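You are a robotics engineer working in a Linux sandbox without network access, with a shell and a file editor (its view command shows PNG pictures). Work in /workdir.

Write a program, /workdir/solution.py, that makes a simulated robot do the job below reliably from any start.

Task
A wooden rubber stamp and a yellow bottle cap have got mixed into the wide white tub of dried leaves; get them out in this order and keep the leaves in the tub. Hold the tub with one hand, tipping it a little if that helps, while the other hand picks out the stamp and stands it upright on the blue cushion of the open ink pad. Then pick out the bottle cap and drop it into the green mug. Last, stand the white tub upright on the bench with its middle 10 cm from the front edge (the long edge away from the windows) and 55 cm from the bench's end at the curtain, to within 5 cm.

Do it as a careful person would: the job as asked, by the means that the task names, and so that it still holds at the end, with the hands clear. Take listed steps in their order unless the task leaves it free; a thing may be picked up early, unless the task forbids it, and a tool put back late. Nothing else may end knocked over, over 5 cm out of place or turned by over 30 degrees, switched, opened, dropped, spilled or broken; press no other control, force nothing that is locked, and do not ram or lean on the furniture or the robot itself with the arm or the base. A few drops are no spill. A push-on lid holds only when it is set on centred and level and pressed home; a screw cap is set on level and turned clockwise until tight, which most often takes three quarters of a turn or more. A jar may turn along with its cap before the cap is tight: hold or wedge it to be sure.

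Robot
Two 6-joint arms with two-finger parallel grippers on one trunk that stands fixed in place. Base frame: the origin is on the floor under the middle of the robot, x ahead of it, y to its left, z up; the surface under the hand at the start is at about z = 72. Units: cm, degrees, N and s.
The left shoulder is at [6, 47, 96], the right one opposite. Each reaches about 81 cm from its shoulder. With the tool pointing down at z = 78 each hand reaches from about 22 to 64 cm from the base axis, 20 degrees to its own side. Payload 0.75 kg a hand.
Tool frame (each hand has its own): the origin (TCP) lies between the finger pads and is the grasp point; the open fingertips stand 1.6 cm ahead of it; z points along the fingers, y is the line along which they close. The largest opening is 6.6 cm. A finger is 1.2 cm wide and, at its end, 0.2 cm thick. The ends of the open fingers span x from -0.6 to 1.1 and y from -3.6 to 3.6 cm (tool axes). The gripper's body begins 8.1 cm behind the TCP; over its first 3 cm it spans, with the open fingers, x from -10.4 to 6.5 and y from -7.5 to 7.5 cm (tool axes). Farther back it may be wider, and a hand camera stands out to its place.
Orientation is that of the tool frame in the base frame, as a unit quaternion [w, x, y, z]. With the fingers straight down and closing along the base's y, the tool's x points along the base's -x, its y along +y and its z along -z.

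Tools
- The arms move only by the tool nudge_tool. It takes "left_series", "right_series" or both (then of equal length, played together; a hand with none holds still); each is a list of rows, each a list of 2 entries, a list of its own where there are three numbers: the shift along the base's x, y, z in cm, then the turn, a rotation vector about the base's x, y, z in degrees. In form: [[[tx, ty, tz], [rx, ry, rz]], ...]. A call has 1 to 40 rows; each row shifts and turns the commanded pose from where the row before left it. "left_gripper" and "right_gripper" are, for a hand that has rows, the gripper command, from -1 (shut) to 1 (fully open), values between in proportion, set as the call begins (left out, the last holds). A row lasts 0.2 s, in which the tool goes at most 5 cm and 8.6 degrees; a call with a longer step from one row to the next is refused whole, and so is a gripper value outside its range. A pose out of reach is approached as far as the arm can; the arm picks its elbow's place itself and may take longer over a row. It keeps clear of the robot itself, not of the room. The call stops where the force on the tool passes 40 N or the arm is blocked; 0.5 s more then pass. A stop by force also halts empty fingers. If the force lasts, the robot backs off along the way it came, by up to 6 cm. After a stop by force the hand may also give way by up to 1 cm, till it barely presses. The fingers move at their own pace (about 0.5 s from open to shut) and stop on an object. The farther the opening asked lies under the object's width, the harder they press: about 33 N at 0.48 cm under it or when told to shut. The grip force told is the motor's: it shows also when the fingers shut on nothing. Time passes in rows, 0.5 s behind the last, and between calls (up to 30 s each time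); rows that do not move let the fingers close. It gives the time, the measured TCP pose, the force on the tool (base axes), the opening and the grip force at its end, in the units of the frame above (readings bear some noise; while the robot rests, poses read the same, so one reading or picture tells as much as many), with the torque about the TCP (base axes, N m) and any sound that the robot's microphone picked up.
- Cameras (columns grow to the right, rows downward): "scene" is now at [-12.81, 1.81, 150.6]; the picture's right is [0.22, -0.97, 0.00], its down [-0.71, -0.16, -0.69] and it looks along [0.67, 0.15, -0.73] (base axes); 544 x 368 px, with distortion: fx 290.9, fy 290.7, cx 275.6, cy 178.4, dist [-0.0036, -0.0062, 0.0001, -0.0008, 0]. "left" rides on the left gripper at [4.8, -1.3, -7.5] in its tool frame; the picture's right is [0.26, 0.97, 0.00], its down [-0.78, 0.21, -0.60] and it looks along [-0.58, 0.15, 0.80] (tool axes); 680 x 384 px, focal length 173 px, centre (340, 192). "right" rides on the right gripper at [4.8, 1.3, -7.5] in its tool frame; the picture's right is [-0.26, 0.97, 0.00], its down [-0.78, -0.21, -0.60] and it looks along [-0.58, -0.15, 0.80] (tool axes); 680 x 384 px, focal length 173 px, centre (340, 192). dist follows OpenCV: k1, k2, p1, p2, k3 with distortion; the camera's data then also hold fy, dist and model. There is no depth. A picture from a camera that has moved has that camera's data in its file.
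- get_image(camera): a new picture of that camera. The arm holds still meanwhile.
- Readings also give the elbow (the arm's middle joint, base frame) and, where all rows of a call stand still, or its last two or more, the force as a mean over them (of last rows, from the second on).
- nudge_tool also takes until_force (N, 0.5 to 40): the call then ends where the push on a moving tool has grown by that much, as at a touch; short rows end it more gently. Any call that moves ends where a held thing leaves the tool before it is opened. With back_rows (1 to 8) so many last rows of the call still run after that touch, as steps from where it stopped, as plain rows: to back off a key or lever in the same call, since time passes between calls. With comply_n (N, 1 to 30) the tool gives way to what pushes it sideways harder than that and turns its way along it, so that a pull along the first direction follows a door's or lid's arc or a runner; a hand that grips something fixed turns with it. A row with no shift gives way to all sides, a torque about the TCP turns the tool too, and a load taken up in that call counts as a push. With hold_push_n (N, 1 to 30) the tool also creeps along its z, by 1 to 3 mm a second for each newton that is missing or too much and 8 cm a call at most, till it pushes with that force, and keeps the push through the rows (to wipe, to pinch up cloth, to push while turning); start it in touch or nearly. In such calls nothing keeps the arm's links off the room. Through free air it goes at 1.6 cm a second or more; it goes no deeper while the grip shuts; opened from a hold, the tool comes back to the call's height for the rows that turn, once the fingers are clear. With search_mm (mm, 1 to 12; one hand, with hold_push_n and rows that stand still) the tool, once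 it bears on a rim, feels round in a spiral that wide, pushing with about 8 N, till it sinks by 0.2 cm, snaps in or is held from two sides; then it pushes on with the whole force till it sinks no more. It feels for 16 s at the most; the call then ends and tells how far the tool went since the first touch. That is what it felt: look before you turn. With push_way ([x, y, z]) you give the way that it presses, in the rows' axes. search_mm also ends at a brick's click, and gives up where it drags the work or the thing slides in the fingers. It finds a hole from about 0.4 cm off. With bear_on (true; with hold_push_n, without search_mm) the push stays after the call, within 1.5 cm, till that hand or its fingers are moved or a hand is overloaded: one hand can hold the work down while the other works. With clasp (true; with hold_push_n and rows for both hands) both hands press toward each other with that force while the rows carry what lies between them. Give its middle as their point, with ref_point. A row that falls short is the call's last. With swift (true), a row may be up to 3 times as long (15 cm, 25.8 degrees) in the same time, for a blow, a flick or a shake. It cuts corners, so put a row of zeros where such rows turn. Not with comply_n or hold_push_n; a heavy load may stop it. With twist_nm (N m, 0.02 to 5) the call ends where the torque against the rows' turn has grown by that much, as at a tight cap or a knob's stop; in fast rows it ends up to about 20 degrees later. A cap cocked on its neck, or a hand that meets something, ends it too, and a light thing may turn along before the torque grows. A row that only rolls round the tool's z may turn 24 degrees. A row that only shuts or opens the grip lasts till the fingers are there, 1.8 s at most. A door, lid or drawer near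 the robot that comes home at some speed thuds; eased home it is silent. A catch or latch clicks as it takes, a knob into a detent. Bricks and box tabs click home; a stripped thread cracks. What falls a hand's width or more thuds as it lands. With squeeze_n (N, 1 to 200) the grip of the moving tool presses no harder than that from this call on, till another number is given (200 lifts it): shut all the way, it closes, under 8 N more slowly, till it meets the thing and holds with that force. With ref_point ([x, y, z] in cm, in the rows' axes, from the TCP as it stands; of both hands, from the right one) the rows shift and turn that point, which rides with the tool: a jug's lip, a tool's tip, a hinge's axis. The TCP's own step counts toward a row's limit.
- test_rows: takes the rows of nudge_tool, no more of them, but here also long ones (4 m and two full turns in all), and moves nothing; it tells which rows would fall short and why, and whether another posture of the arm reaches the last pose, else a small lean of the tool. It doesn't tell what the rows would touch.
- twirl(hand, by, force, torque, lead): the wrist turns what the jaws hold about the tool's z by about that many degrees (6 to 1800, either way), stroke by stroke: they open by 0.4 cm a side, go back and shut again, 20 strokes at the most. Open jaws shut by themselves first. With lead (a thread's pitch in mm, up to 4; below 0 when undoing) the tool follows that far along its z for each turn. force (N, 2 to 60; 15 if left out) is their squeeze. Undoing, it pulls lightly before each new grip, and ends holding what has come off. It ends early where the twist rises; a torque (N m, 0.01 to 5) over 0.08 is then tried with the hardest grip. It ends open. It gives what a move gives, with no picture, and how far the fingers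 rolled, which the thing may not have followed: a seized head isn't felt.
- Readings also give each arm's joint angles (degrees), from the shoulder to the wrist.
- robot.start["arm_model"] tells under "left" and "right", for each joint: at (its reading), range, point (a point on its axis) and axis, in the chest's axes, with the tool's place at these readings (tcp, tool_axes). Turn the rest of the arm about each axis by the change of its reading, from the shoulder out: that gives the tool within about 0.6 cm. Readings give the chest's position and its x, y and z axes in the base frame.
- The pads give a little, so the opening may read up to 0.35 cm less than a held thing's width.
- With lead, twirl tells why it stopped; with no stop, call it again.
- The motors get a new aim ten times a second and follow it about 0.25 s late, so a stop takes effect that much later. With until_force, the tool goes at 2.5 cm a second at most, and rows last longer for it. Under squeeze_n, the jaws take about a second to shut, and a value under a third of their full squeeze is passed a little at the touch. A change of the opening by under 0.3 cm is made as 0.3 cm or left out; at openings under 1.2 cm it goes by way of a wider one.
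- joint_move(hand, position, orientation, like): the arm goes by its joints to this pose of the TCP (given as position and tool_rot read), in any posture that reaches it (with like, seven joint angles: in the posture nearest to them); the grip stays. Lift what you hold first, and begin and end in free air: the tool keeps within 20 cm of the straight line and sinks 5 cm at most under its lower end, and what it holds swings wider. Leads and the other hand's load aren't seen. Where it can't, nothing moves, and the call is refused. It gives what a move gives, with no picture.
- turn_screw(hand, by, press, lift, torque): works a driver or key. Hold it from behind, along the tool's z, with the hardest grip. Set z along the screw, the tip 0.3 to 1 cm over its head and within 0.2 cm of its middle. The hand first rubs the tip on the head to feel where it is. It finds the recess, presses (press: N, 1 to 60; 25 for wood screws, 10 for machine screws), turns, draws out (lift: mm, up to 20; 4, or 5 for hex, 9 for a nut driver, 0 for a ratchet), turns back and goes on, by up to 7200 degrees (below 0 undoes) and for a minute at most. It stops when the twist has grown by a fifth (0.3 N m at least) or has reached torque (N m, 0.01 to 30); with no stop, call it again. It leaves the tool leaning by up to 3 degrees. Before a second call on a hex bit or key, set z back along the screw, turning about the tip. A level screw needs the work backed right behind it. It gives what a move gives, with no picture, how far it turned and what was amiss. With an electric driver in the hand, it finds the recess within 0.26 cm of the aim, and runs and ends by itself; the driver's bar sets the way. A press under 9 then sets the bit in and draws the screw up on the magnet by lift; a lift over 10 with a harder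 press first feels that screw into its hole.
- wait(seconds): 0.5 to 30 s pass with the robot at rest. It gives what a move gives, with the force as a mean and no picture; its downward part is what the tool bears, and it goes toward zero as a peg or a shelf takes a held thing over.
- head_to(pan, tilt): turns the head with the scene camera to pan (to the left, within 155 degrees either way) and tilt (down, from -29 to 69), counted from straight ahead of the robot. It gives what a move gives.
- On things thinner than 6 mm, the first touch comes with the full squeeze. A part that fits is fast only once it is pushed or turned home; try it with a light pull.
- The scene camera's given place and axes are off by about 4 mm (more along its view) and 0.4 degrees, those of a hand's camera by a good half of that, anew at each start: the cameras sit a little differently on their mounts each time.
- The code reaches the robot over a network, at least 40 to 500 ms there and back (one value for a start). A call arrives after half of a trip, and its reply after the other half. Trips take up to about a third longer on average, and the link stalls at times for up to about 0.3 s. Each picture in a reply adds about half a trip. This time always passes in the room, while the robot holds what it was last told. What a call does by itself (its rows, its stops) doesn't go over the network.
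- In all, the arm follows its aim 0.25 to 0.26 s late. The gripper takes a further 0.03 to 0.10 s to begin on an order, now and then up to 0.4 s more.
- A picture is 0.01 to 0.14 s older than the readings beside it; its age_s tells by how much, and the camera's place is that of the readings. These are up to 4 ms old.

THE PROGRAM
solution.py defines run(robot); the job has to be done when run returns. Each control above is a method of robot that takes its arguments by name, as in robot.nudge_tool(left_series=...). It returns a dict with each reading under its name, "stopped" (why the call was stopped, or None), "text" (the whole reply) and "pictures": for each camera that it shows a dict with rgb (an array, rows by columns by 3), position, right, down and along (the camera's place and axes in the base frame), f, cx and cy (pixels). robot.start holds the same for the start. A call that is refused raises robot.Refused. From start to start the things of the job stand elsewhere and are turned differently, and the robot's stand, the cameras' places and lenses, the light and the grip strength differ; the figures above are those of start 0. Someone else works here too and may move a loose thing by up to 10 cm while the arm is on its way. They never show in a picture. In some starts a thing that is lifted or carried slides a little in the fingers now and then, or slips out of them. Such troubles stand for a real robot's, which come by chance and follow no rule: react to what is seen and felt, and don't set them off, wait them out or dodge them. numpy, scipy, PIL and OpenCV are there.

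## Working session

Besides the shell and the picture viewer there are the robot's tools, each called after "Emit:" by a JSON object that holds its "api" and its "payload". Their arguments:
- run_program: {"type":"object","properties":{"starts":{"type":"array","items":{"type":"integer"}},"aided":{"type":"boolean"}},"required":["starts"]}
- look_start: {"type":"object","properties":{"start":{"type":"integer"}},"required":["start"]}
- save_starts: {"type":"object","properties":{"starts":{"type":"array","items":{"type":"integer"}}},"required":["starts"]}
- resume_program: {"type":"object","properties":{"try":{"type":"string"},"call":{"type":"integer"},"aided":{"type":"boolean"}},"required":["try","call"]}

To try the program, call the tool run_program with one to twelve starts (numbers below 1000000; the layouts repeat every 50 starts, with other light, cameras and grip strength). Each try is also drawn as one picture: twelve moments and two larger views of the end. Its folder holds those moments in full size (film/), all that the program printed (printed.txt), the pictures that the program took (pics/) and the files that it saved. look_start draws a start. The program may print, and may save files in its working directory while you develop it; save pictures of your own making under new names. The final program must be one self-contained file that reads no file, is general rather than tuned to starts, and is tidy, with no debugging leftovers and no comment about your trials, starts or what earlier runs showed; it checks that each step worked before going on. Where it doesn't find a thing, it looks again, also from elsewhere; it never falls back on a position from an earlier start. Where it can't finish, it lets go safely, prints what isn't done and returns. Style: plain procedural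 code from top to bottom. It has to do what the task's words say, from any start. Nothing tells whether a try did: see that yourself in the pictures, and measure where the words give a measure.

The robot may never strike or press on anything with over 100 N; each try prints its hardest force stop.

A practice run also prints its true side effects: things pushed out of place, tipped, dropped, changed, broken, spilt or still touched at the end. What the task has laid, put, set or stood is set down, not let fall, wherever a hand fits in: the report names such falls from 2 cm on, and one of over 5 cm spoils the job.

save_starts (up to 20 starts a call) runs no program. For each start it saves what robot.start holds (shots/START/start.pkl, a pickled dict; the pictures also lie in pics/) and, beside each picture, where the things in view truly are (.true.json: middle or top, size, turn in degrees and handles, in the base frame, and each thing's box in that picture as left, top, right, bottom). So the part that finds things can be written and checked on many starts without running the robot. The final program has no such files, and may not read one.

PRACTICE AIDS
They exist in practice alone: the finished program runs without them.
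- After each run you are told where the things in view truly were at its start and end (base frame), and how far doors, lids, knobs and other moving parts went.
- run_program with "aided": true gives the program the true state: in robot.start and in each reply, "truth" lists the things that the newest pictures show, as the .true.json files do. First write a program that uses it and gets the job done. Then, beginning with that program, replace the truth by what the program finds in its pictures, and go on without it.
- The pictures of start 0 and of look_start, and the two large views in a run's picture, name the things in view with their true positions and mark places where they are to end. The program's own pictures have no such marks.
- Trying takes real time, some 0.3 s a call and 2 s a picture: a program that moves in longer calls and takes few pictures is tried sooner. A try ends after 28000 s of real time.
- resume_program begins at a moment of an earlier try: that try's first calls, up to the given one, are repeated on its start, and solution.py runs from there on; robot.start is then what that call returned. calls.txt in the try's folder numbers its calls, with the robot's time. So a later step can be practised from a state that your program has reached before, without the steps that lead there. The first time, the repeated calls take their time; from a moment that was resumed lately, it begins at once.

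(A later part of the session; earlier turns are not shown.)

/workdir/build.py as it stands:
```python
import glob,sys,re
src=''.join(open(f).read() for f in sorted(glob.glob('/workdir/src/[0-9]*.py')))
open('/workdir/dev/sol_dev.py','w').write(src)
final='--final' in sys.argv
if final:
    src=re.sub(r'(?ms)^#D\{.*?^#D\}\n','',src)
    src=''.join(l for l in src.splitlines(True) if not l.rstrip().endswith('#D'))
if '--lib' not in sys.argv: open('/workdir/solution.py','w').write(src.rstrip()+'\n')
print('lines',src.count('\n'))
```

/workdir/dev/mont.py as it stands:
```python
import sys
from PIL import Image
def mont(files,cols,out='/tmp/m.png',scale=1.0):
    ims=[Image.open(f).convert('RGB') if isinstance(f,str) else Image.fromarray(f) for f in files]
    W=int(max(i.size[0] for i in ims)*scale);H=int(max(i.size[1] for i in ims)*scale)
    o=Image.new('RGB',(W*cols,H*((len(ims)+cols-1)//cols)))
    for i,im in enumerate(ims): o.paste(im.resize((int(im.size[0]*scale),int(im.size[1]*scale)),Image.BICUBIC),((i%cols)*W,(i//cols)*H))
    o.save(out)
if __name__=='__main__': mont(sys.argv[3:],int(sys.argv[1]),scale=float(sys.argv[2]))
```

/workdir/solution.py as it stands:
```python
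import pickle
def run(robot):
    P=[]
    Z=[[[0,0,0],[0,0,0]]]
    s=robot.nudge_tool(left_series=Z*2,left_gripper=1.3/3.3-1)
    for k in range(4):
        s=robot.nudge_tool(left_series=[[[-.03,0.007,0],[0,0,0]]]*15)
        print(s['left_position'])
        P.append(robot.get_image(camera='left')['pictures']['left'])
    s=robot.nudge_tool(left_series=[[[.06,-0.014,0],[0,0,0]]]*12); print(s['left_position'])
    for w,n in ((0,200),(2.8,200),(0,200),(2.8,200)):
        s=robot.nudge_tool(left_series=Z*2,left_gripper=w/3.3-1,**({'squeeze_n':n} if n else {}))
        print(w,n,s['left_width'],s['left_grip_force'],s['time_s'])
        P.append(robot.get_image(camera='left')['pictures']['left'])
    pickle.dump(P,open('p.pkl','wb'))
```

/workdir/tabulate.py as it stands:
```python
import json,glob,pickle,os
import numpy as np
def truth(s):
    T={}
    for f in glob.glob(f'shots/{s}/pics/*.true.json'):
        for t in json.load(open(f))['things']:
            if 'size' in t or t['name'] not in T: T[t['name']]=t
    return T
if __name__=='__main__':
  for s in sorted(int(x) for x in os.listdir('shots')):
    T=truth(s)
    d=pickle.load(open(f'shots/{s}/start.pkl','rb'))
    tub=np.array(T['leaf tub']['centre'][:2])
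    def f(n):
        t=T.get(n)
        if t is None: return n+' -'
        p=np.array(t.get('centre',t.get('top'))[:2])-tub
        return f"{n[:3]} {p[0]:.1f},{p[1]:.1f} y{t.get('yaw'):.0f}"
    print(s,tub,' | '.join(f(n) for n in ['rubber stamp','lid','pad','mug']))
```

```bash
cd /workdir && cat src/40_motion.py src/50_looking.py
```

```text
# ------------------------------------------------------------------------------------ motion

def read_pose(job, hand):
    w, x, y, z = job.state[hand + '_tool_rot']
    pose = at(job.state[hand + '_position'])
    pose[:3, :3] = Rotation.from_quat([x, y, z, w]).as_matrix()
    return pose


def joints_now(job, hand):
    """The joint angles, corrected by what the hand's camera has told about them."""
    return joints_for(hand, read_pose(job, hand)) + job.offset[hand]


def pose_now(job, hand):
    return tool_pose(hand, joints_now(job, hand))


def opening_of(job, hand):
    return job.state[hand + '_width']


def play(job, hand, path):
    """Follow a path of joint angles, leading each joint by its friction; False if it was stopped."""
    last, lag = joints_now(job, hand), job.lag[hand]
    aims, lags = [last + JOINT_FRICTION * lag], [lag]
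    for joints in path:
        lags.append(np.clip(lags[-1] + (joints - last) / 0.1, -1, 1))
        aims.append(joints + JOINT_FRICTION * lags[-1])
        last = joints
    poses = tool_pose(hand, np.array(aims) - job.offset[hand])
    rows = []
    for step, turned in zip(np.diff(place_of(poses), axis=0), rotation_between(poses[:-1], poses[1:])):
        count = int(max(norm(step) / 4.5, norm(turned) / 8)) + 1
        rows += [[(step / count).tolist(), (turned / count).tolist()]] * count
    for k in range(0, len(rows), 40):
        job.state = job.robot.nudge_tool(**{hand + '_series': rows[k:k + 40]})
        if job.state['stopped']:
            note(job, 'STOPPED', hand, job.state['stopped'], job.state[hand + '_force'])  #D
            job.lag[hand] = np.zeros(6)
            return False
    job.lag[hand] = np.clip(lags[-1] + (last - joints_now(job, hand)) / JOINT_FRICTION, -1, 1)
    job.moves.append((hand, np.array(aims[0]), np.array(aims[-1]), last, joints_now(job, hand), lag, lags[-1]))  #D
    return True


def paced(poses, pace):
    """Shares of a way, one for each row, that start and end gently; `pace` is in cm a row."""
    length = max(norm(np.diff(place_of(poses), axis=0)).sum(),
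                 norm(rotation_between(poses[:-1], poses[1:])).sum() / 2.5)
    even = np.linspace(0, 1, int(1.3 * length / pace) + 3)[1:]
    return even - 0.1 * np.sin(2 * np.pi * even)


def move(job, hand, target, pace=2.0, tolerance=0.25, corrections=2):
    """Go straight to a pose and correct what is left over; False if the arm was stopped."""
    for attempt in range(corrections + 1):
        start = pose_now(job, hand)
        miss = max(norm(place_of(target) - place_of(start)), norm(rotation_between(start, target)) / 5)
        if miss < tolerance:
            break
        shares = paced(np.array([start, target]), pace)
        if not play(job, hand, joints_for(hand, blend(start, target, shares))):
            return False
        note(job, '   move', hand, attempt, 'left', place_of(pose_now(job, hand)) - place_of(target), rotation_between(target, pose_now(job, hand)), level=2)  #D
    return True


def travel(job, hand, target):
    """Go to a pose by the joints, bending the way round whatever lies on it."""
    start, end, other = joints_now(job, hand), joints_for(hand, target), OTHER[hand]
    opening, shares = opening_of(job, hand), np.linspace(0, 1, 19)

    def path_for(bend, shares):
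        return start + shares[:, None] * (end - start) + np.sin(np.pi * shares)[:, None] * bend

    def spare(poses):
        gap = between_hands(hand, poses, opening, pose_now(job, other), opening_of(job, other))
        return np.minimum(room(job, hand, poses, opening), gap - 1)

    ends = spare(tool_pose(hand, np.array([start, end])))
    wanted = np.minimum(2, np.minimum(ends[0] + 6 * shares, ends[1] + 6 * (1 - shares)))

    def cost(*bend):
        bend = np.stack(bend, -1)
        path = path_for(bend[:, None], shares)
        limits = over(20 - path[..., 4]) + over(path[..., 1] - 66) + over(abs(path[..., 5]) - 170)
        short = over(wanted - spare(tool_pose(hand, path)))
        return (short ** 2 + (limits / 10) ** 2).sum(1) + (norm(bend) / 50) ** 2

    bend = np.zeros(6)
    if cost(*bend[:, None])[0] > 0.15:
        widest = np.array([20, 30, 30, 40, 30, 50])
        bend, price = minimise(cost, -widest, widest, 240, 10)
        note(job, '   bend', hand, bend, price)  #D
    rows = paced(tool_pose(hand, path_for(bend, shares)), 3.0)
    return play(job, hand, path_for(bend, rows)) and move(job, hand, target, tolerance=0.8, corrections=1)


def set_fingers(job, hand, opening, squeeze=200):
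    """Open or shut the fingers; gives the opening that they reach."""
    job.state = job.robot.nudge_tool(**{hand + '_series': [[[0, 0, 0], [0, 0, 0]]] * 2,
                                        hand + '_gripper': 2 * opening / FULL_OPENING - 1},
                                     squeeze_n=squeeze)
    note(job, '   fingers', hand, opening, '->', opening_of(job, hand), job.state[hand + '_grip_force'], job.state['stopped'])  #D
    return opening_of(job, hand)


def park(job, hand):
    """Take a hand out of the scene camera's view of the bench."""
    target = shift(33, 40 * SIDE[hand], 100) @ pointing(-20 * SIDE[hand], 0)
    if norm(place_of(pose_now(job, hand)) - place_of(target)) > 4:
        travel(job, hand, target)


# ----------------------------------------------------------------------------------- looking

def take_view(job, camera):
    picture = job.robot.get_image(camera=camera)['pictures'][camera]
    job.pictures.append(picture)  #D
    if camera == 'scene':
        return view_of(picture)
    return view_of(picture, pose_now(job, camera) @ inverse(read_pose(job, camera)))


def learn_offsets(job, hand, seen, expected, doubt):
    """Correct the joint readings by a level thing of known height that the hand's camera saw.

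    This is a Kalman step; `doubt` tells how well the thing's place, height and tilt are known.
    Gives the change of the hand's pose.
    """
    joints, before = joints_now(job, hand), pose_now(job, hand)
    tried = tool_pose(hand, joints + np.vstack([np.zeros(6), np.eye(6)])) @ inverse(before) @ seen
    values = np.hstack([place_of(tried), np.degrees(tried[:, :2, 2])])
    slopes, error = (values[1:] - values[0]).T, np.r_[expected, 0, 0] - values[0]
    drift = 0.15 + 0.012 * abs(joints - job.learnt_at[hand]) * (JOINT_DOUBT / 2)
    spread = job.spread[hand] + np.diag(drift ** 2)
    total = slopes @ spread @ slopes.T + np.diag(np.array(doubt)[[0, 0, 1, 2, 2]] ** 2)
    if error[:2] @ np.linalg.solve(total[:2, :2], error[:2]) > 12:   # the thing has been moved
        total[:2, :2] += 100 * np.eye(2)
    gain = spread @ slopes.T @ np.linalg.inv(total)
    job.offset[hand] = job.offset[hand] + gain @ error
    job.spread[hand], job.learnt_at[hand] = spread - gain @ slopes @ spread, joints
    note(job, '      learn', hand, 'err', error, 'offs', job.offset[hand])  #D
    return pose_now(job, hand) @ inverse(before)


def update(job, name, pose):
    """Note where a thing stands now, level and turned as before; gives how far it has moved."""
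    old = getattr(job, name)
    step = (place_of(pose) - place_of(old)) * (1, 1, 0)
    new = at(step) @ old
    if name == 'pad':
        new = new @ turn('z', wrap(yaw_of(pose) - yaw_of(old), 180))
    for thing in ('stamp', 'cap'):
        if name == 'tub' and in_tub(job, getattr(job, thing)):
            setattr(job, thing, at(step) @ getattr(job, thing))
    setattr(job, name, new)
    return norm(step)


def see(job, hand, name):
    """Find the tub, the pad or the mug with a hand's camera; gives the view, or None."""
    view, expected = take_view(job, hand), place_of(getattr(job, name))
    for span, enough in ((3, 0.4), (12, 0.55)):
        pose, share = find_thing(view, name, expected, span, by_hand=True)
        note(job, '   see', hand, name, 'pic', len(job.pictures) - 1, place_of(pose) - expected, 'share', share)  #D
        if share >= enough:
            doubt = {'tub': (0.25, 0.05, 0.3), 'pad': (0.8, 0.15, 1.5), 'mug': (0.8, 0.2, 1.5)}[name]
            change = learn_offsets(job, hand, pose, expected, doubt)
            view.camera, view.found = change @ view.camera, change @ pose
            view.moved = update(job, name, view.found)
            draw(job, view, [apply(view.found, OUTLINES[name][1][0])], name)  #D
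            return view
    draw(job, view, [], 'no ' + name)  #D
    return None


def survey(job):
    """Look for the tub, the pad and the mug with the scene camera; gives the view."""
    view = take_view(job, 'scene')
    view.names = []
    for name in OUTLINES:
        old = getattr(job, name)
        around, span = (np.array([43, 0]), (19, 50)) if old is None else (place_of(old), 13)
        pose, share = find_thing(view, name, around, span, by_hand=False)
        note(job, 'survey', name, place_of(pose), 'share', share)  #D
        if share < 0.65:
            continue
        view.names.append(name)
        pose = shift(*place_of(pose)[:2], BENCH + OUTLINES[name][2]) @ turn('z', yaw_of(pose))
        if old is not None and norm(place_of(pose) - place_of(old)) < 1.8:
            continue
        if name == 'pad':
            job.pad = with_lid(view, pose)
        elif name == 'mug':
            job.mug = with_handle(view, pose)
        elif old is None:
            job.tub = pose
        else:
            update(job, name, pose)
    draw(job, view, [apply(getattr(job, n), OUTLINES[n][1][0]) for n in view.names], 'survey')  #D
    return view


def find_things(job):
    """With both hands out of the way, look until the tub, the pad and the mug have been seen."""
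    for hand in HANDS:
        park(job, hand)
    missing = set(OUTLINES)
    for pan in (0, 20, -20, 0):
        job.state = job.robot.head_to(pan=pan, tilt=52)
        view = survey(job)
        missing -= set(view.names)
        if not missing:
            return view
    raise Unfinished('not found: the ' + ' and the '.join(sorted(missing)))


def look_at(job, hand, name, distance):
    """Bring a hand's camera over the tub, the pad or the mug, and find it; gives the view."""
    for attempt in range(4):
        target = place_of(getattr(job, name))
        travel(job, hand, plan_view(job, hand, target, distance + 3 * (attempt // 2)))
        view = see(job, hand, name)
        if view is not None and view.moved < 2.5:
            return view
        if view is None:
            park(job, hand)
            survey(job)
    raise Unfinished('the ' + name + ' was not found from close by')


def brightness(view):
    return cv2.GaussianBlur(view.rgb[..., 0].astype(np.float32), (0, 0), 0.7)


def find_goal(job, scene):
    """Measure the bench's end at the curtain and its front edge, where the floor shows beyond them."""
    x, y, _ = place_of(job.tub)
    end = front = None
    for attempt in range(3):
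        if end is None:
            ys = np.arange(y + 30, y + 80, 0.25)
            profiles = top_view(scene, brightness(scene), np.arange(x - 22, x + 8, 0.5), ys, BENCH)
            end, votes = first_step(profiles, ys)
            note(job, 'end', end, votes)  #D
            if votes < 10:
                end = None
                job.state = job.robot.head_to(pan=15 * attempt + 15, tilt=52)
                scene = take_view(job, 'scene')
                job.state = job.robot.head_to(pan=0, tilt=52)
        if front is None:
            middle = y + (8, 22, 0)[attempt]
            travel(job, 'left', shift(x - 13, middle, BENCH + 17) @ pointing(-70, 5))
            view, xs = take_view(job, 'left'), np.arange(x - 7, x - 40, -0.25)
            profiles = top_view(view, brightness(view), xs, np.arange(middle - 15, middle + 20, 0.5), BENCH)
            front, votes = first_step(profiles.T, xs)
            note(job, 'front', front, votes)  #D
            draw(job, view, [] if front is None else [np.array([[front, v, BENCH] for v in np.arange(middle - 15, middle + 15)])], 'front')  #D
            if votes < 12:
                front = None
        if end is not None and front is not None:
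            job.front, job.goal = front, np.array([front + GOAL_FROM_FRONT, end - GOAL_FROM_END])
            return
    raise Unfinished('the edges of the bench were not found')


def stamp_in_tub(job, view):
    """The pose of the stamp that stands in the tub, or None."""
    tub, height = view.found, KNOB_HEIGHT + TUB_FLOOR - TUB_HEIGHT
    wood = close_up(view, place_of(tub) - (0, 0, 2), 8, 'wood')
    pose, share = fit_solid(wood, STAMP_PARTS, lambda x, y, yaw: tub @ shift(x, y, height) @ turn('z', yaw),
                            (-3, -3, -90), (3, 3, 90))
    note(job, '   stamp in tub', place_of(inverse(tub) @ pose), yaw_of(pose), share)  #D
    draw(job, view, [apply(pose, part) for part in STAMP_PARTS], 'stamp', True)  #D
    return at(place_of(pose)) @ turn('z', yaw_of(pose)) if share > 0.7 else None


def cap_in_tub(job, view):
    """The pose of the cap that lies in the tub, or None."""
    tub, height = view.found, CAP_HEIGHT + TUB_FLOOR - TUB_HEIGHT
    yellow = close_up(view, place_of(tub) + (0, 0, height), 6, 'yellow')
    pose, share = fit_solid(yellow, CAP_PARTS, lambda x, y: tub @ shift(x, y, height), (-3, -3), (3, 3), 300)
    note(job, '   cap in tub', place_of(inverse(tub) @ pose), share)  #D
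    draw(job, view, [apply(pose, part) for part in CAP_PARTS], 'cap', True)  #D
    return at(place_of(pose)) if share > 0.5 else None
```

```bash
cd /workdir && cat src/60_task.py src/70_debug.py dev/show.py dev/fake.py
```

```text
# ----------------------------------------------------------------------------------- the tub

def take_hold(job, hand, grip):
    """Pinch the tub's wall; False if the tub is elsewhere than planned for, or was missed."""
    planned = place_of(job.tub)
    set_fingers(job, hand, RIM_OPENING)
    travel(job, hand, job.tub @ rim_grip(*grip, 7))
    for height in (3, 0):
        if see(job, hand, 'tub') is None or norm(place_of(job.tub) - planned) > 2.5:
            return False
        if not move(job, hand, job.tub @ rim_grip(*grip, height), pace=1.2):
            break
    job.holder, job.grip = hand, grip
    if 0.15 < set_fingers(job, hand, 0) < 1.5:
        see(job, hand, 'tub')  #D
        return True
    let_go_of_tub(job)
    return False


def let_go_of_tub(job):
    hand, job.holder = job.holder, None
    if hand is not None:
        set_fingers(job, hand, RIM_OPENING)
        raised = pose_now(job, hand) @ inverse(rim_grip(*job.grip)) @ rim_grip(*job.grip, 6)
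        move(job, hand, raised, corrections=0)
        park(job, hand)


def carry_tub(job, end, yaw=None):
    """Carry the tub just above the bench to a spot and set it down there."""
    plan = min((plan_carry(job, hand, end, yaw) for hand in HANDS), key=lambda plan: plan.price)
    note(job, 'carry', plan)  #D
    hand = plan.hand
    park(job, OTHER[hand])
    if not take_hold(job, hand, plan.grip):
        park(job, hand)
        return
    start, held = job.tub, rim_grip(*plan.grip)
    lift = shift(0, 0, 0.9)
    rough = tub_path(start, plan.end, plan.yaw, plan.bow, np.linspace(0, 1, 9)) @ held
    tubs = tub_path(start, plan.end, plan.yaw, plan.bow, paced(rough, 1.5))
    if (move(job, hand, lift @ start @ held, pace=0.6, corrections=1)
            and play(job, hand, joints_for(hand, lift @ tubs @ held))):
        see_only(job, hand)  #D
        move(job, hand, tubs[-1] @ held, pace=0.5, corrections=1)
    now = pose_now(job, hand) @ inverse(held)
    moved = shift(*place_of(now)[:2], place_of(start)[2]) @ turn('z', yaw_of(now)) @ inverse(start)
    for name in [name for name in ('stamp', 'cap') if in_tub(job, getattr(job, name))] + ['tub']:
        setattr(job, name, moved @ getattr(job, name))
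    let_go_of_tub(job)


# --------------------------------------------------------------------------------- the stamp

def stamp_in_hand(job, view, grasp):
    """Measure how the stamp hangs in the left hand; gives the tool's pose in the stamp's frame."""
    tool = pose_now(job, 'left')
    expected = tool @ inverse(grasp)
    wood = close_up(view, apply(expected, np.array([[0, 0, -3.0]]))[0], 7, 'wood')
    pose, share = fit_solid(wood, STAMP_PARTS, lambda x, y, z, a, b, c: expected @ shift(x, y, z) @ twist(a, b, c),
                            (-0.8, -0.8, -0.8, -20, -20, -20), (0.8, 0.8, 0.8, 20, 20, 20), 1500)
    note(job, '   in hand', place_of(inverse(expected) @ pose), rotation_between(expected, pose), share)  #D
    draw(job, view, [apply(pose, part) for part in STAMP_PARTS], 'in hand', True)  #D
    return grasp


def put_stamp(job):
    for attempt in range(4):
        view = look_at(job, 'left', 'tub', 10)
        job.stamp = stamp_in_tub(job, view)
        if job.stamp is None:
            raise Unfinished('the stamp was not found')
        plan = plan_stamp(job, True, False)
        note(job, 'plan stamp', plan.price, plan.best)  #D
        if plan.price > 1.8 and attempt < 2:
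            better = plan_stamp(job, True, True)
            note(job, 'plan stamp moved', better.price, better.best)  #D
            if better.price < plan.price - 0.7:
                carry_tub(job, place_of(better.tub)[:2], 0)
                survey(job)
                continue
        park(job, 'left')
        if not take_hold(job, 'right', plan.grip):
            park(job, 'right')
            survey(job)
            continue
        travel(job, 'left', job.stamp @ plan.grasp @ shift(0, 0, -6))
        see(job, 'left', 'tub')
        move(job, 'left', job.stamp @ plan.grasp @ shift(0, 0, -3))
        see(job, 'left', 'tub')
        move(job, 'left', job.stamp @ plan.grasp, pace=1.0)
        set_fingers(job, 'left', 0)
        taken = pose_now(job, 'left')
        job.stamp = None
        move(job, 'left', shift(0, 0, STAMP_LIFT) @ taken, pace=1.2, corrections=1)
        stamp_in_hand(job, take_view(job, 'left'), plan.grasp)
        placed = stamp_on_pad(job, plan.half_turn, plan.askew) @ plan.grasp
        move(job, 'left', shift(0, 0, STAMP_LIFT - 1) @ placed, corrections=0)
        for height in (2, -0.2):
            view = see(job, 'left', 'pad')
            if view is not None:
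                stamp_in_hand(job, view, plan.grasp)
            placed = stamp_on_pad(job, plan.half_turn, plan.askew) @ plan.grasp
            move(job, 'left', shift(0, 0, height) @ placed, pace=0.8, corrections=1)
        set_fingers(job, 'left', FULL_OPENING)
        job.stamp = placed @ inverse(plan.grasp)
        move(job, 'left', pose_now(job, 'left') @ shift(0, 0, -6), corrections=0)
        see(job, 'left', 'pad')
        let_go_of_tub(job)
        return


# ----------------------------------------------------------------------------------- the cap

def put_cap(job):
    for attempt in range(5):
        park(job, 'left')
        survey(job)
        job.cap = cap_in_tub(job, look_at(job, 'right', 'tub', 10))
        if job.cap is None:
            raise Unfinished('the cap was not found')
        plan = plan_cap(job, True, False)
        note(job, 'plan cap', plan.price, plan.best)  #D
        if plan.price > 1.5 and attempt < 2:
            better = plan_cap(job, True, True)
            note(job, 'plan cap moved', better.price, better.best)  #D
            if better.price < plan.price - 0.5:
                carry_tub(job, place_of(better.tub)[:2], better.yaw)
                continue
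        park(job, 'right')
        if not take_hold(job, 'left', plan.grip):
            continue
        set_fingers(job, 'right', CAP_OPENING)
        travel(job, 'right', job.cap @ plan.grasp @ shift(0, 0, -8))
        for back in (4, 0):
            view = see(job, 'right', 'tub')
            cap = None if view is None else cap_in_tub(job, view)
            if cap is not None:
                job.cap = cap
            move(job, 'right', job.cap @ plan.grasp @ shift(0, 0, -back), pace=1.0, corrections=1 if back == 0 else 2)
        note(job, 'gap', between_hands('right', pose_now(job, 'right'), CAP_OPENING, pose_now(job, 'left'), 0.9))  #D
        see_only(job, 'right')  #D
        set_fingers(job, 'right', 0, 15)
        job.cap = None
        move(job, 'right', pose_now(job, 'right') @ shift(0, 0, -8), pace=1.5, corrections=0)
        see_only(job, 'right')  #D
        view = look_at(job, 'right', 'mug', 9)
        tool = pose_now(job, 'right')
        move(job, 'right', at(place_of(job.mug) + (0, 0, 2.2) - place_of(tool)) @ tool)
        see_only(job, 'right')  #D
        set_fingers(job, 'right', CAP_OPENING + 0.5)
        move(job, 'right', shift(0, 0, 4) @ pose_now(job, 'right'), corrections=0)
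        set_fingers(job, 'right', FULL_OPENING)
        look_at(job, 'right', 'mug', 7)
        let_go_of_tub(job)
        park(job, 'right')
        return


def put_tub(job):
    for attempt in range(4):
        find_things(job)
        if norm(place_of(job.tub)[:2] - job.goal) < 2.5:
            return
        carry_tub(job, job.goal)


# ----------------------------------------------------------------------------------- the job

def run(robot):
    job = SimpleNamespace(robot=robot, state=robot.start, holder=None, grip=None,
                          tub=None, pad=None, mug=None, stamp=None, cap=None, front=None, goal=None,
                          offset={hand: np.zeros(6) for hand in HANDS},
                          lag={hand: np.zeros(6) for hand in HANDS},
                          spread={hand: np.diag(JOINT_DOUBT ** 2) for hand in HANDS})
    job.learnt_at = {hand: joints_now(job, hand) for hand in HANDS}
    job.pictures, job.drawn, job.moves = [], [], []  #D
    try:
        scene = find_things(job)
        look_at(job, 'left', 'tub', 10)
        find_goal(job, scene)
        put_stamp(job)
        put_cap(job)
        put_tub(job)
    except (Unfinished, robot.Refused) as trouble:
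        print('Not done:', trouble)
    finally:  #D
        dump(job)  #D
#D{
import pickle
def fmt(a):
    if isinstance(a, (np.ndarray, list, tuple)):
        return '[' + ' '.join(fmt(v) for v in a) + ']'
    if isinstance(a, (float, np.floating)):
        return '%.2f' % a if abs(a) < 10 else '%.1f' % a
    if isinstance(a, SimpleNamespace):
        return ' '.join(k + '=' + fmt(v) for k, v in vars(a).items())
    return str(a)
LINES = []
def note(job, *a, level=1):
    LINES.append('%5.1f ' % job.state['time_s'] + ' '.join(fmt(v) for v in a))
def draw(job, view, sets, label, hull=False):
    again = job.drawn and job.drawn[-1][0] == len(job.pictures)
    im = job.drawn.pop()[1] if again else view.rgb.copy()
    for pts in sets:
        u = np.int32(np.clip(project(view, pts), -999, 1999) * 16)
        if hull:
            cv2.polylines(im, [cv2.convexHull(u)], True, (0, 255, 255), 1, cv2.LINE_AA, 4)
        else:
            for p in u: cv2.circle(im, (int(p[0]), int(p[1])), 12, (255, 0, 0), -1, cv2.LINE_AA, 4)
    cv2.putText(im, '%d %s' % (len(job.pictures) - 1, label), (4, 355 if again else 378 if len(im) > 370 else 364), 0, 0.7, (255, 255, 0), 2)
    job.drawn.append((len(job.pictures), im))
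def see_only(job, cam):
    draw(job, take_view(job, cam), [], cam)
def dump(job):
    open('log.txt', 'w').write('\n'.join(LINES) + '\n')
    pickle.dump(dict(pictures=job.pictures, drawn=job.drawn, moves=job.moves), open('log.pkl', 'wb'))
    print('time', job.state['time_s'], 'pictures', len(job.pictures))
#D}
import sys,pickle,glob; sys.path.insert(0,'/workdir/dev')
from mont import mont
d=sorted(glob.glob('/workdir/runs/'+sys.argv[1]+'*'))[-1]
D=pickle.load(open(d+'/log.pkl','rb'))['drawn']
want=eval(sys.argv[2]) if len(sys.argv)>2 else range(999)
mont([im for n,im in D if n-1 in want],int(sys.argv[3]) if len(sys.argv)>3 else 4,scale=float(sys.argv[4]) if len(sys.argv)>4 else .55)
import sys,pickle,time; sys.path.insert(0,'/workdir/dev'); sys.path.insert(0,'/workdir')
from sol_dev import *
from tabulate import truth
np.set_printoptions(precision=1,suppress=True,linewidth=170)
def setpose(job,h,P):
    q=Rotation.from_matrix(P[:3,:3]).as_quat()
    job.state[h+'_position']=place_of(P); job.state[h+'_tool_rot']=[q[3],*q[:3]]; job.state[h+'_width']=6.6
def fake(s):
    T=truth(s); job=SimpleNamespace(state={},offset={h:np.zeros(6) for h in HANDS})
    for h in HANDS: setpose(job,h,shift(33,40*SIDE[h],100)@pointing(0,0))
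    c=T['leaf tub']['centre']; job.tub=shift(c[0],c[1],77.6); job.stamp=job.tub@shift(1,.2,1)@turn('z',-89); job.cap=job.tub@shift(-2.3,-.1,-3.9)
    job.pad=at(T['pad']['top'])@turn('z',T['pad']['yaw'])
    m=T['mug']; job.mug=shift(*m['centre'][:2],81.5)@turn('z',m['yaw'])@shift(-1.9,0,0)
    b=T['packing bench']['top']; job.front=b[0]-35.5; job.goal=np.array([job.front+10,b[1]+11])
    return job
```

```bash
cd /workdir && python build.py && ls runs/009_start0 runs/009_start0/film && grep -v "learn\|survey\|   move" runs/009_start0/log.txt | cut -c1-200 && python dev/show.py 009 "[1,3,9,11,12,14,15,17,18,19,20,21,22,23,24,25]" 4 0.55
```

```text
lines 1195
runs/009_start0:
calls.txt
film
film.png
log.pkl
log.txt
pics
printed.txt
solution.py

runs/009_start0/film:
00_0s.png
01_22s.png
02_60s.png
03_80s.png
04_113s.png
05_142s.png
06_177s.png
07_228s.png
08_261s.png
09_314s.png
10_399s.png
11_442s.png
 17.6    see left tub pic 1 [-0.39 0.47 -0.40] share 0.85
 17.6 end 55.3 23
 22.7 front 28.8 8
 25.7 front 28.6 5
 29.2 front 29.1 14
 33.0    see left tub pic 5 [0.01 -0.02 0.03] share 0.90
 33.0    stamp in tub [1.11 0.17 1.00] 90.1 0.98
 33.0 plan stamp 4.77 [-161.2 42.4 3.93 0.51 1.44 -84.4 51.5 0.32 0.00 0.00]
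 33.0 plan stamp moved 1.97 [-180.0 34.7 16.8 0.08 1.12 -156.6 -33.6 0.55 -4.49 2.48]
 33.0 carry hand=left grip=[167.2 19.0 0.90] end=[46.1 3.80] yaw=-0.04 bow=-0.07 price=0.08
 42.2    fingers left 2.80 -> 2.80 0.00 None
 44.5    see left tub pic 6 [-0.06 0.23 -0.11] share 0.96
 49.6    see left tub pic 7 [-0.06 0.05 0.04] share 0.79
 54.9    fingers left 0 -> 0.22 32.7 None
 54.9    see left tub pic 8 [0.24 -0.14 -0.06] share 0.49
 66.2    fingers left 2.80 -> 2.83 0.10 None
 81.0    see left tub pic 11 [0.07 0.08 0.05] share 0.90
 81.0    stamp in tub [1.14 0.19 1.00] -86.3 0.74
 81.0 plan stamp 1.99 [-2.41 35.2 17.4 0.76 2.43 -156.2 -33.1 0.92 0.00 0.00]
 81.0 plan stamp moved 2.32 [-7.42 41.0 14.2 0.53 2.70 -161.7 -38.0 0.45 -0.43 1.01]
 94.9    fingers right 2.80 -> 2.80 0.10 None
102.7    see right tub pic 12 [-0.70 -0.83 -0.20] share 0.71
107.8    see right tub pic 13 [-0.04 0.08 -0.01] share 0.68
114.3    fingers right 0 -> 0.29 33.1 None
114.3    see right tub pic 14 [-0.38 0.15 0.03] share 0.75
119.9    see left tub pic 15 [-0.13 0.32 -0.21] share 0.49
124.5    see left tub pic 16 [-0.08 -0.24 0.03] share 0.67
129.3 STOPPED left stopped in row 3 (left hand): the held thing left the tool; the commanded pose is now the measured one [-5.10 4.10 -0.20]
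130.8    fingers left 0 -> 2.51 32.9 None
134.7    in hand [0.71 -0.26 0.80] [2.79 -1.48 6.25] 0.71
141.6    see left pad pic 18 [-0.83 -0.62 0.18] share 0.46
141.6    in hand [0.80 -0.32 0.57] [-1.00 -1.10 8.81] 0.71
146.6    see left pad pic 19 [0.32 -0.88 -0.62] share 0.43
146.6    in hand [0.80 -0.36 0.45] [-0.93 -2.19 7.17] 0.66
151.9    fingers left 6.60 -> 6.58 0.00 None
153.7    see left pad pic 20 [0.49 -0.25 0.07] share 0.75
155.9    fingers right 2.80 -> 2.77 0.00 None
177.0    see right tub pic 22 [0.11 -0.13 0.17] share 0.94
177.0    cap in tub [1.53 -0.69 -3.90] 0.96
177.0 plan cap 10.6 [40.0 34.0 0.85 45.0 -48.5 0.49 0.00 0.00 0.00]
177.0 plan cap moved 0.83 [2.28 22.5 0.72 -12.0 -55.3 0.27 -6.93 -11.1 104.8]
177.0 carry hand=right grip=[-178.2 -20.9 0.95] end=[38.6 -7.64] yaw=103.6 bow=0.49 price=0.22
182.1    fingers right 2.80 -> 2.77 0.00 None
195.4    see right tub pic 23 [-0.01 -0.02 -0.04] share 0.75
200.6    see right tub pic 24 [0.01 0.02 -0.02] share 0.72
205.9    fingers right 0 -> 0.29 32.6 None
205.9    see right tub pic 25 [-0.14 0.69 0.03] share 0.69
221.9    fingers right 2.80 -> 2.85 0.00 None
235.5    see right tub pic 28 [-0.48 -0.42 0.14] share 0.81
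235.5    cap in tub [0.11 1.75 -3.90] 0.97
235.5 plan cap 0.36 [3.09 22.6 0.79 -11.4 -54.8 0.18 0.00 0.00 0.00]
243.6    fingers left 2.80 -> 2.78 0.10 None
252.2    see left tub pic 29 [-0.68 0.62 -0.51] share 0.38
252.2    see left tub pic 29 [-0.61 0.61 -0.55] share 0.38
265.3    see right tub pic 31 [-0.03 -0.01 -0.01] share 0.96
265.3    cap in tub [0.19 1.69 -3.90] 0.98
265.3 plan cap 0.37 [2.55 22.5 0.63 -11.8 -55.0 0.34 0.00 0.00 0.00]
272.0    fingers left 2.80 -> 2.78 0.10 None
277.9    see left tub pic 32 [-1.42 0.77 -0.14] share 0.39
277.9    see left tub pic 32 [-1.44 0.77 -0.12] share 0.39
290.8    see right tub pic 34 [-0.00 0.04 0.05] share 0.99
290.8    cap in tub [0.19 1.71 -3.90] 0.99
290.8 plan cap 0.37 [2.85 22.5 0.83 -11.5 -55.0 0.36 0.00 0.00 0.00]
297.4    fingers left 2.80 -> 2.78 0.00 None
305.8    see left tub pic 35 [-0.92 0.67 -0.44] share 0.39
305.8    see left tub pic 35 [-0.54 0.56 -0.68] share 0.38
319.0    see right tub pic 37 [0.00 -0.02 0.02] share 1.00
319.0    cap in tub [0.17 1.69 -3.90] 0.98
319.0 plan cap 0.36 [2.22 22.5 0.87 -12.0 -55.1 0.37 0.00 0.00 0.00]
325.6    fingers left 2.80 -> 2.78 0.00 None
331.4    see left tub pic 38 [-0.49 0.44 -0.72] share 0.40
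336.6    see left tub pic 39 [-0.30 -0.03 0.39] share 0.56
341.6    fingers left 0 -> 0.59 32.8 None
341.6    see left tub pic 40 [0.94 -0.14 0.22] share 0.54
343.7    fingers right 4.20 -> 4.26 0.10 None
352.5    see right tub pic 41 [1.06 -0.68 0.01] share 0.62
352.5    cap in tub [-0.28 1.21 -3.90] 0.96
355.2    see right tub pic 42 [-0.14 0.17 -0.09] share 0.60
355.2    cap in tub [-0.30 1.23 -3.90] 0.97
359.6 gap 2.04
361.9    fingers right 0 -> 3.09 12.6 None
368.2    see right mug pic 45 [0.00 0.00 0.00] share 0
368.2    see right mug pic 45 [0.00 0.00 0.00] share 0
379.1    see right mug pic 47 [0.00 0.00 0.00] share 0
379.1    see right mug pic 47 [0.17 -1.30 0.06] share 0.93
384.8    fingers right 4.70 -> 4.69 0.10 None
387.9    fingers right 6.60 -> 6.59 0.10 None
389.2    see right mug pic 49 [-0.03 0.12 -0.01] share 0.99
391.2    fingers left 2.80 -> 2.78 0.00 None
404.4 carry hand=right grip=[86.0 0.11 0.04] end=[39.1 0.34] yaw=-0.26 bow=-0.00 price=0.00
407.5    fingers right 2.80 -> 2.78 0.00 None
411.8    see right tub pic 51 [0.28 0.04 0.21] share 0.81
416.7    see right tub pic 52 [-0.01 0.07 -0.00] share 0.79
420.6    fingers right 0 -> 0.38 32.9 None
420.6    see right tub pic 53 [0.14 -0.07 0.00] share 0.65
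431.3    fingers right 2.80 -> 2.78 0.00 None
```

View /tmp/m.png

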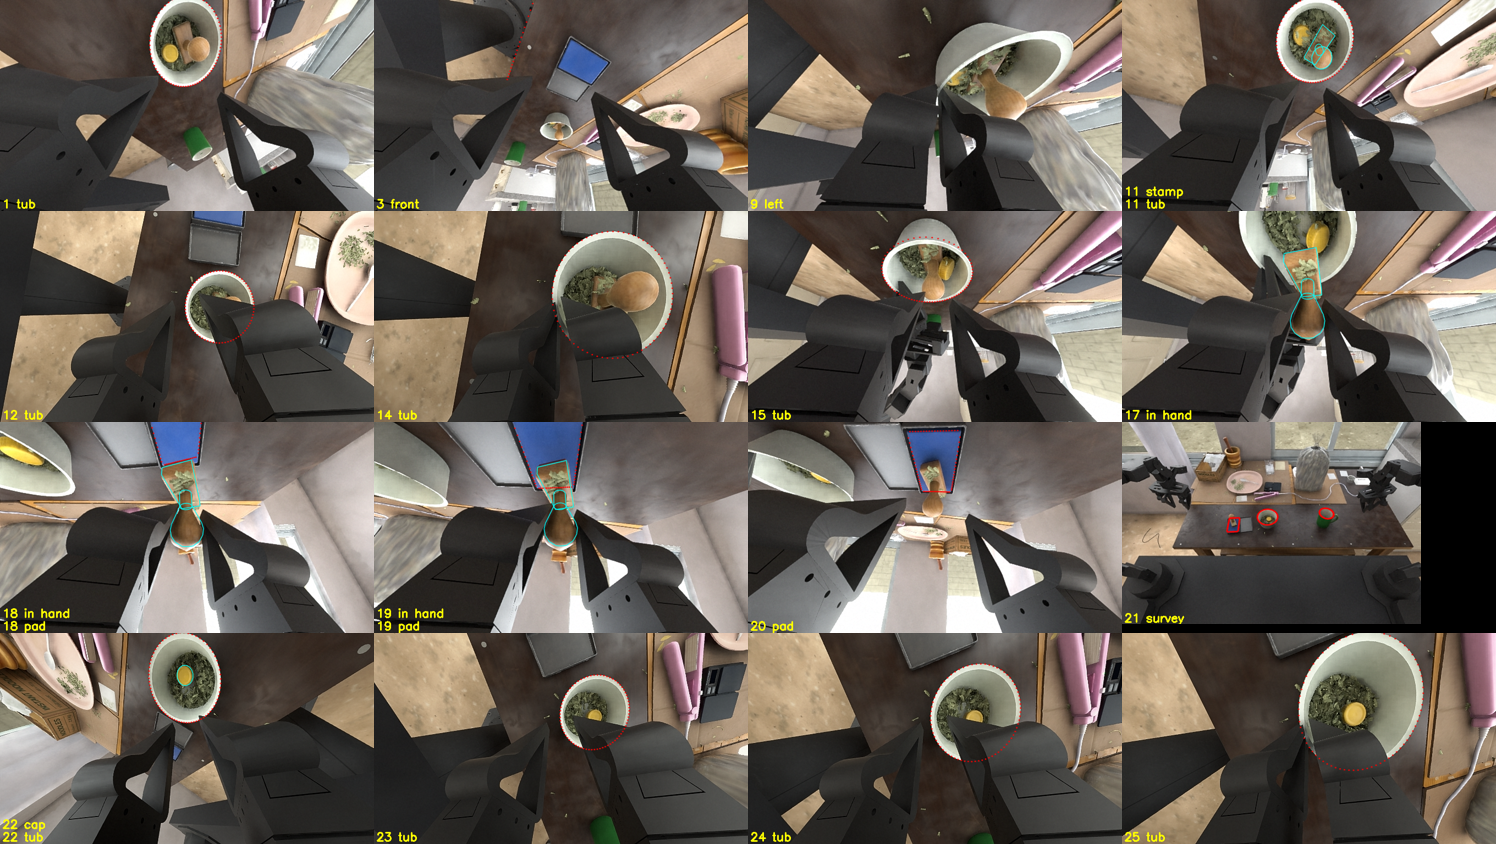

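View /workdir/start0/pics/000_scene.png

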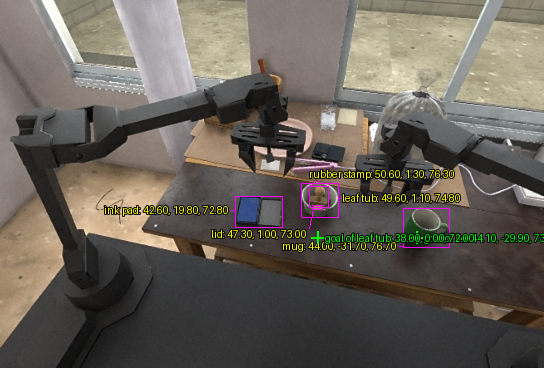

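```bash
cd /workdir && cat runs/009_start0/printed.txt; ls shots/0 shots/0/pics; python -c "
import json,glob
for f in glob.glob('shots/0/pics/*scene.true.json'):
    print(json.dumps(json.load(open(f)))[:3000])
"; python dev/show.py 009 "[1,5,11,22,28,31,37,49]" 4 0.55; python - <<'E'
import pickle,cv2,numpy as np
D=pickle.load(open('/workdir/runs/009_start0/log.pkl','rb'))
ims=[np.asarray(D['pictures'][i]['rgb']) for i in (5,11,20,22)]
m=np.vstack([np.hstack(ims[:2]),np.hstack(ims[2:])])
cv2.imwrite('/tmp/m.png',cv2.resize(m[...,::-1],None,fx=1.3,fy=1.3,interpolation=cv2.INTER_CUBIC))
E
```

```text
time 441.0 pictures 56
shots/0:
pics
start.pkl

shots/0/pics:
000_left.json
000_left.png
000_left.true.json
000_right.json
000_right.png
000_right.true.json
000_scene.json
000_scene.png
000_scene.true.json
{"time_s": 0.0, "things": [{"name": "leaf tub", "centre": [49.6, 1.1, 74.8], "size": [11.8, 11.8, 5.6], "yaw": -90.0, "tilt": 0, "foot_top_z": [72.0, 77.6], "box": [301, 183, 338, 217]}, {"name": "rubber stamp", "centre": [50.6, 1.3, 76.3], "size": [6.2, 3.2, 7.8], "yaw": -89.0, "tilt": 0, "foot_top_z": [72.4, 80.2], "handles": [[50.6, 1.3, 78.5]], "box": [309, 186, 328, 207]}, {"name": "pad", "top": [42.1, 23.4, 73.4], "size": [9.6, 5.8], "yaw": -171.0}, {"name": "lid", "centre": [47.3, 1.0, 73.0], "size": [3.2, 3.2, 1.3], "yaw": -90.0, "tilt": 0, "foot_top_z": [72.4, 73.7], "box": [313, 205, 322, 209]}, {"name": "mug", "centre": [44.0, -31.7, 76.7], "size": [11.6, 7.8, 9.5], "yaw": -92.0, "tilt": 0, "foot_top_z": [72.0, 81.5], "handles": [[43.9, -37.0, 77.5]], "box": [403, 208, 449, 247]}, {"name": "packing bench", "top": [63.5, -11.0, 72.0], "size": [130.0, 70.0], "yaw": -90.0}, {"name": "ink pad", "centre": [42.6, 19.8, 72.8], "size": [11.0, 14.4, 1.6], "yaw": -171.0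, "tilt": 0, "foot_top_z": [72.0, 73.6], "box": [235, 196, 282, 227]}]}
```

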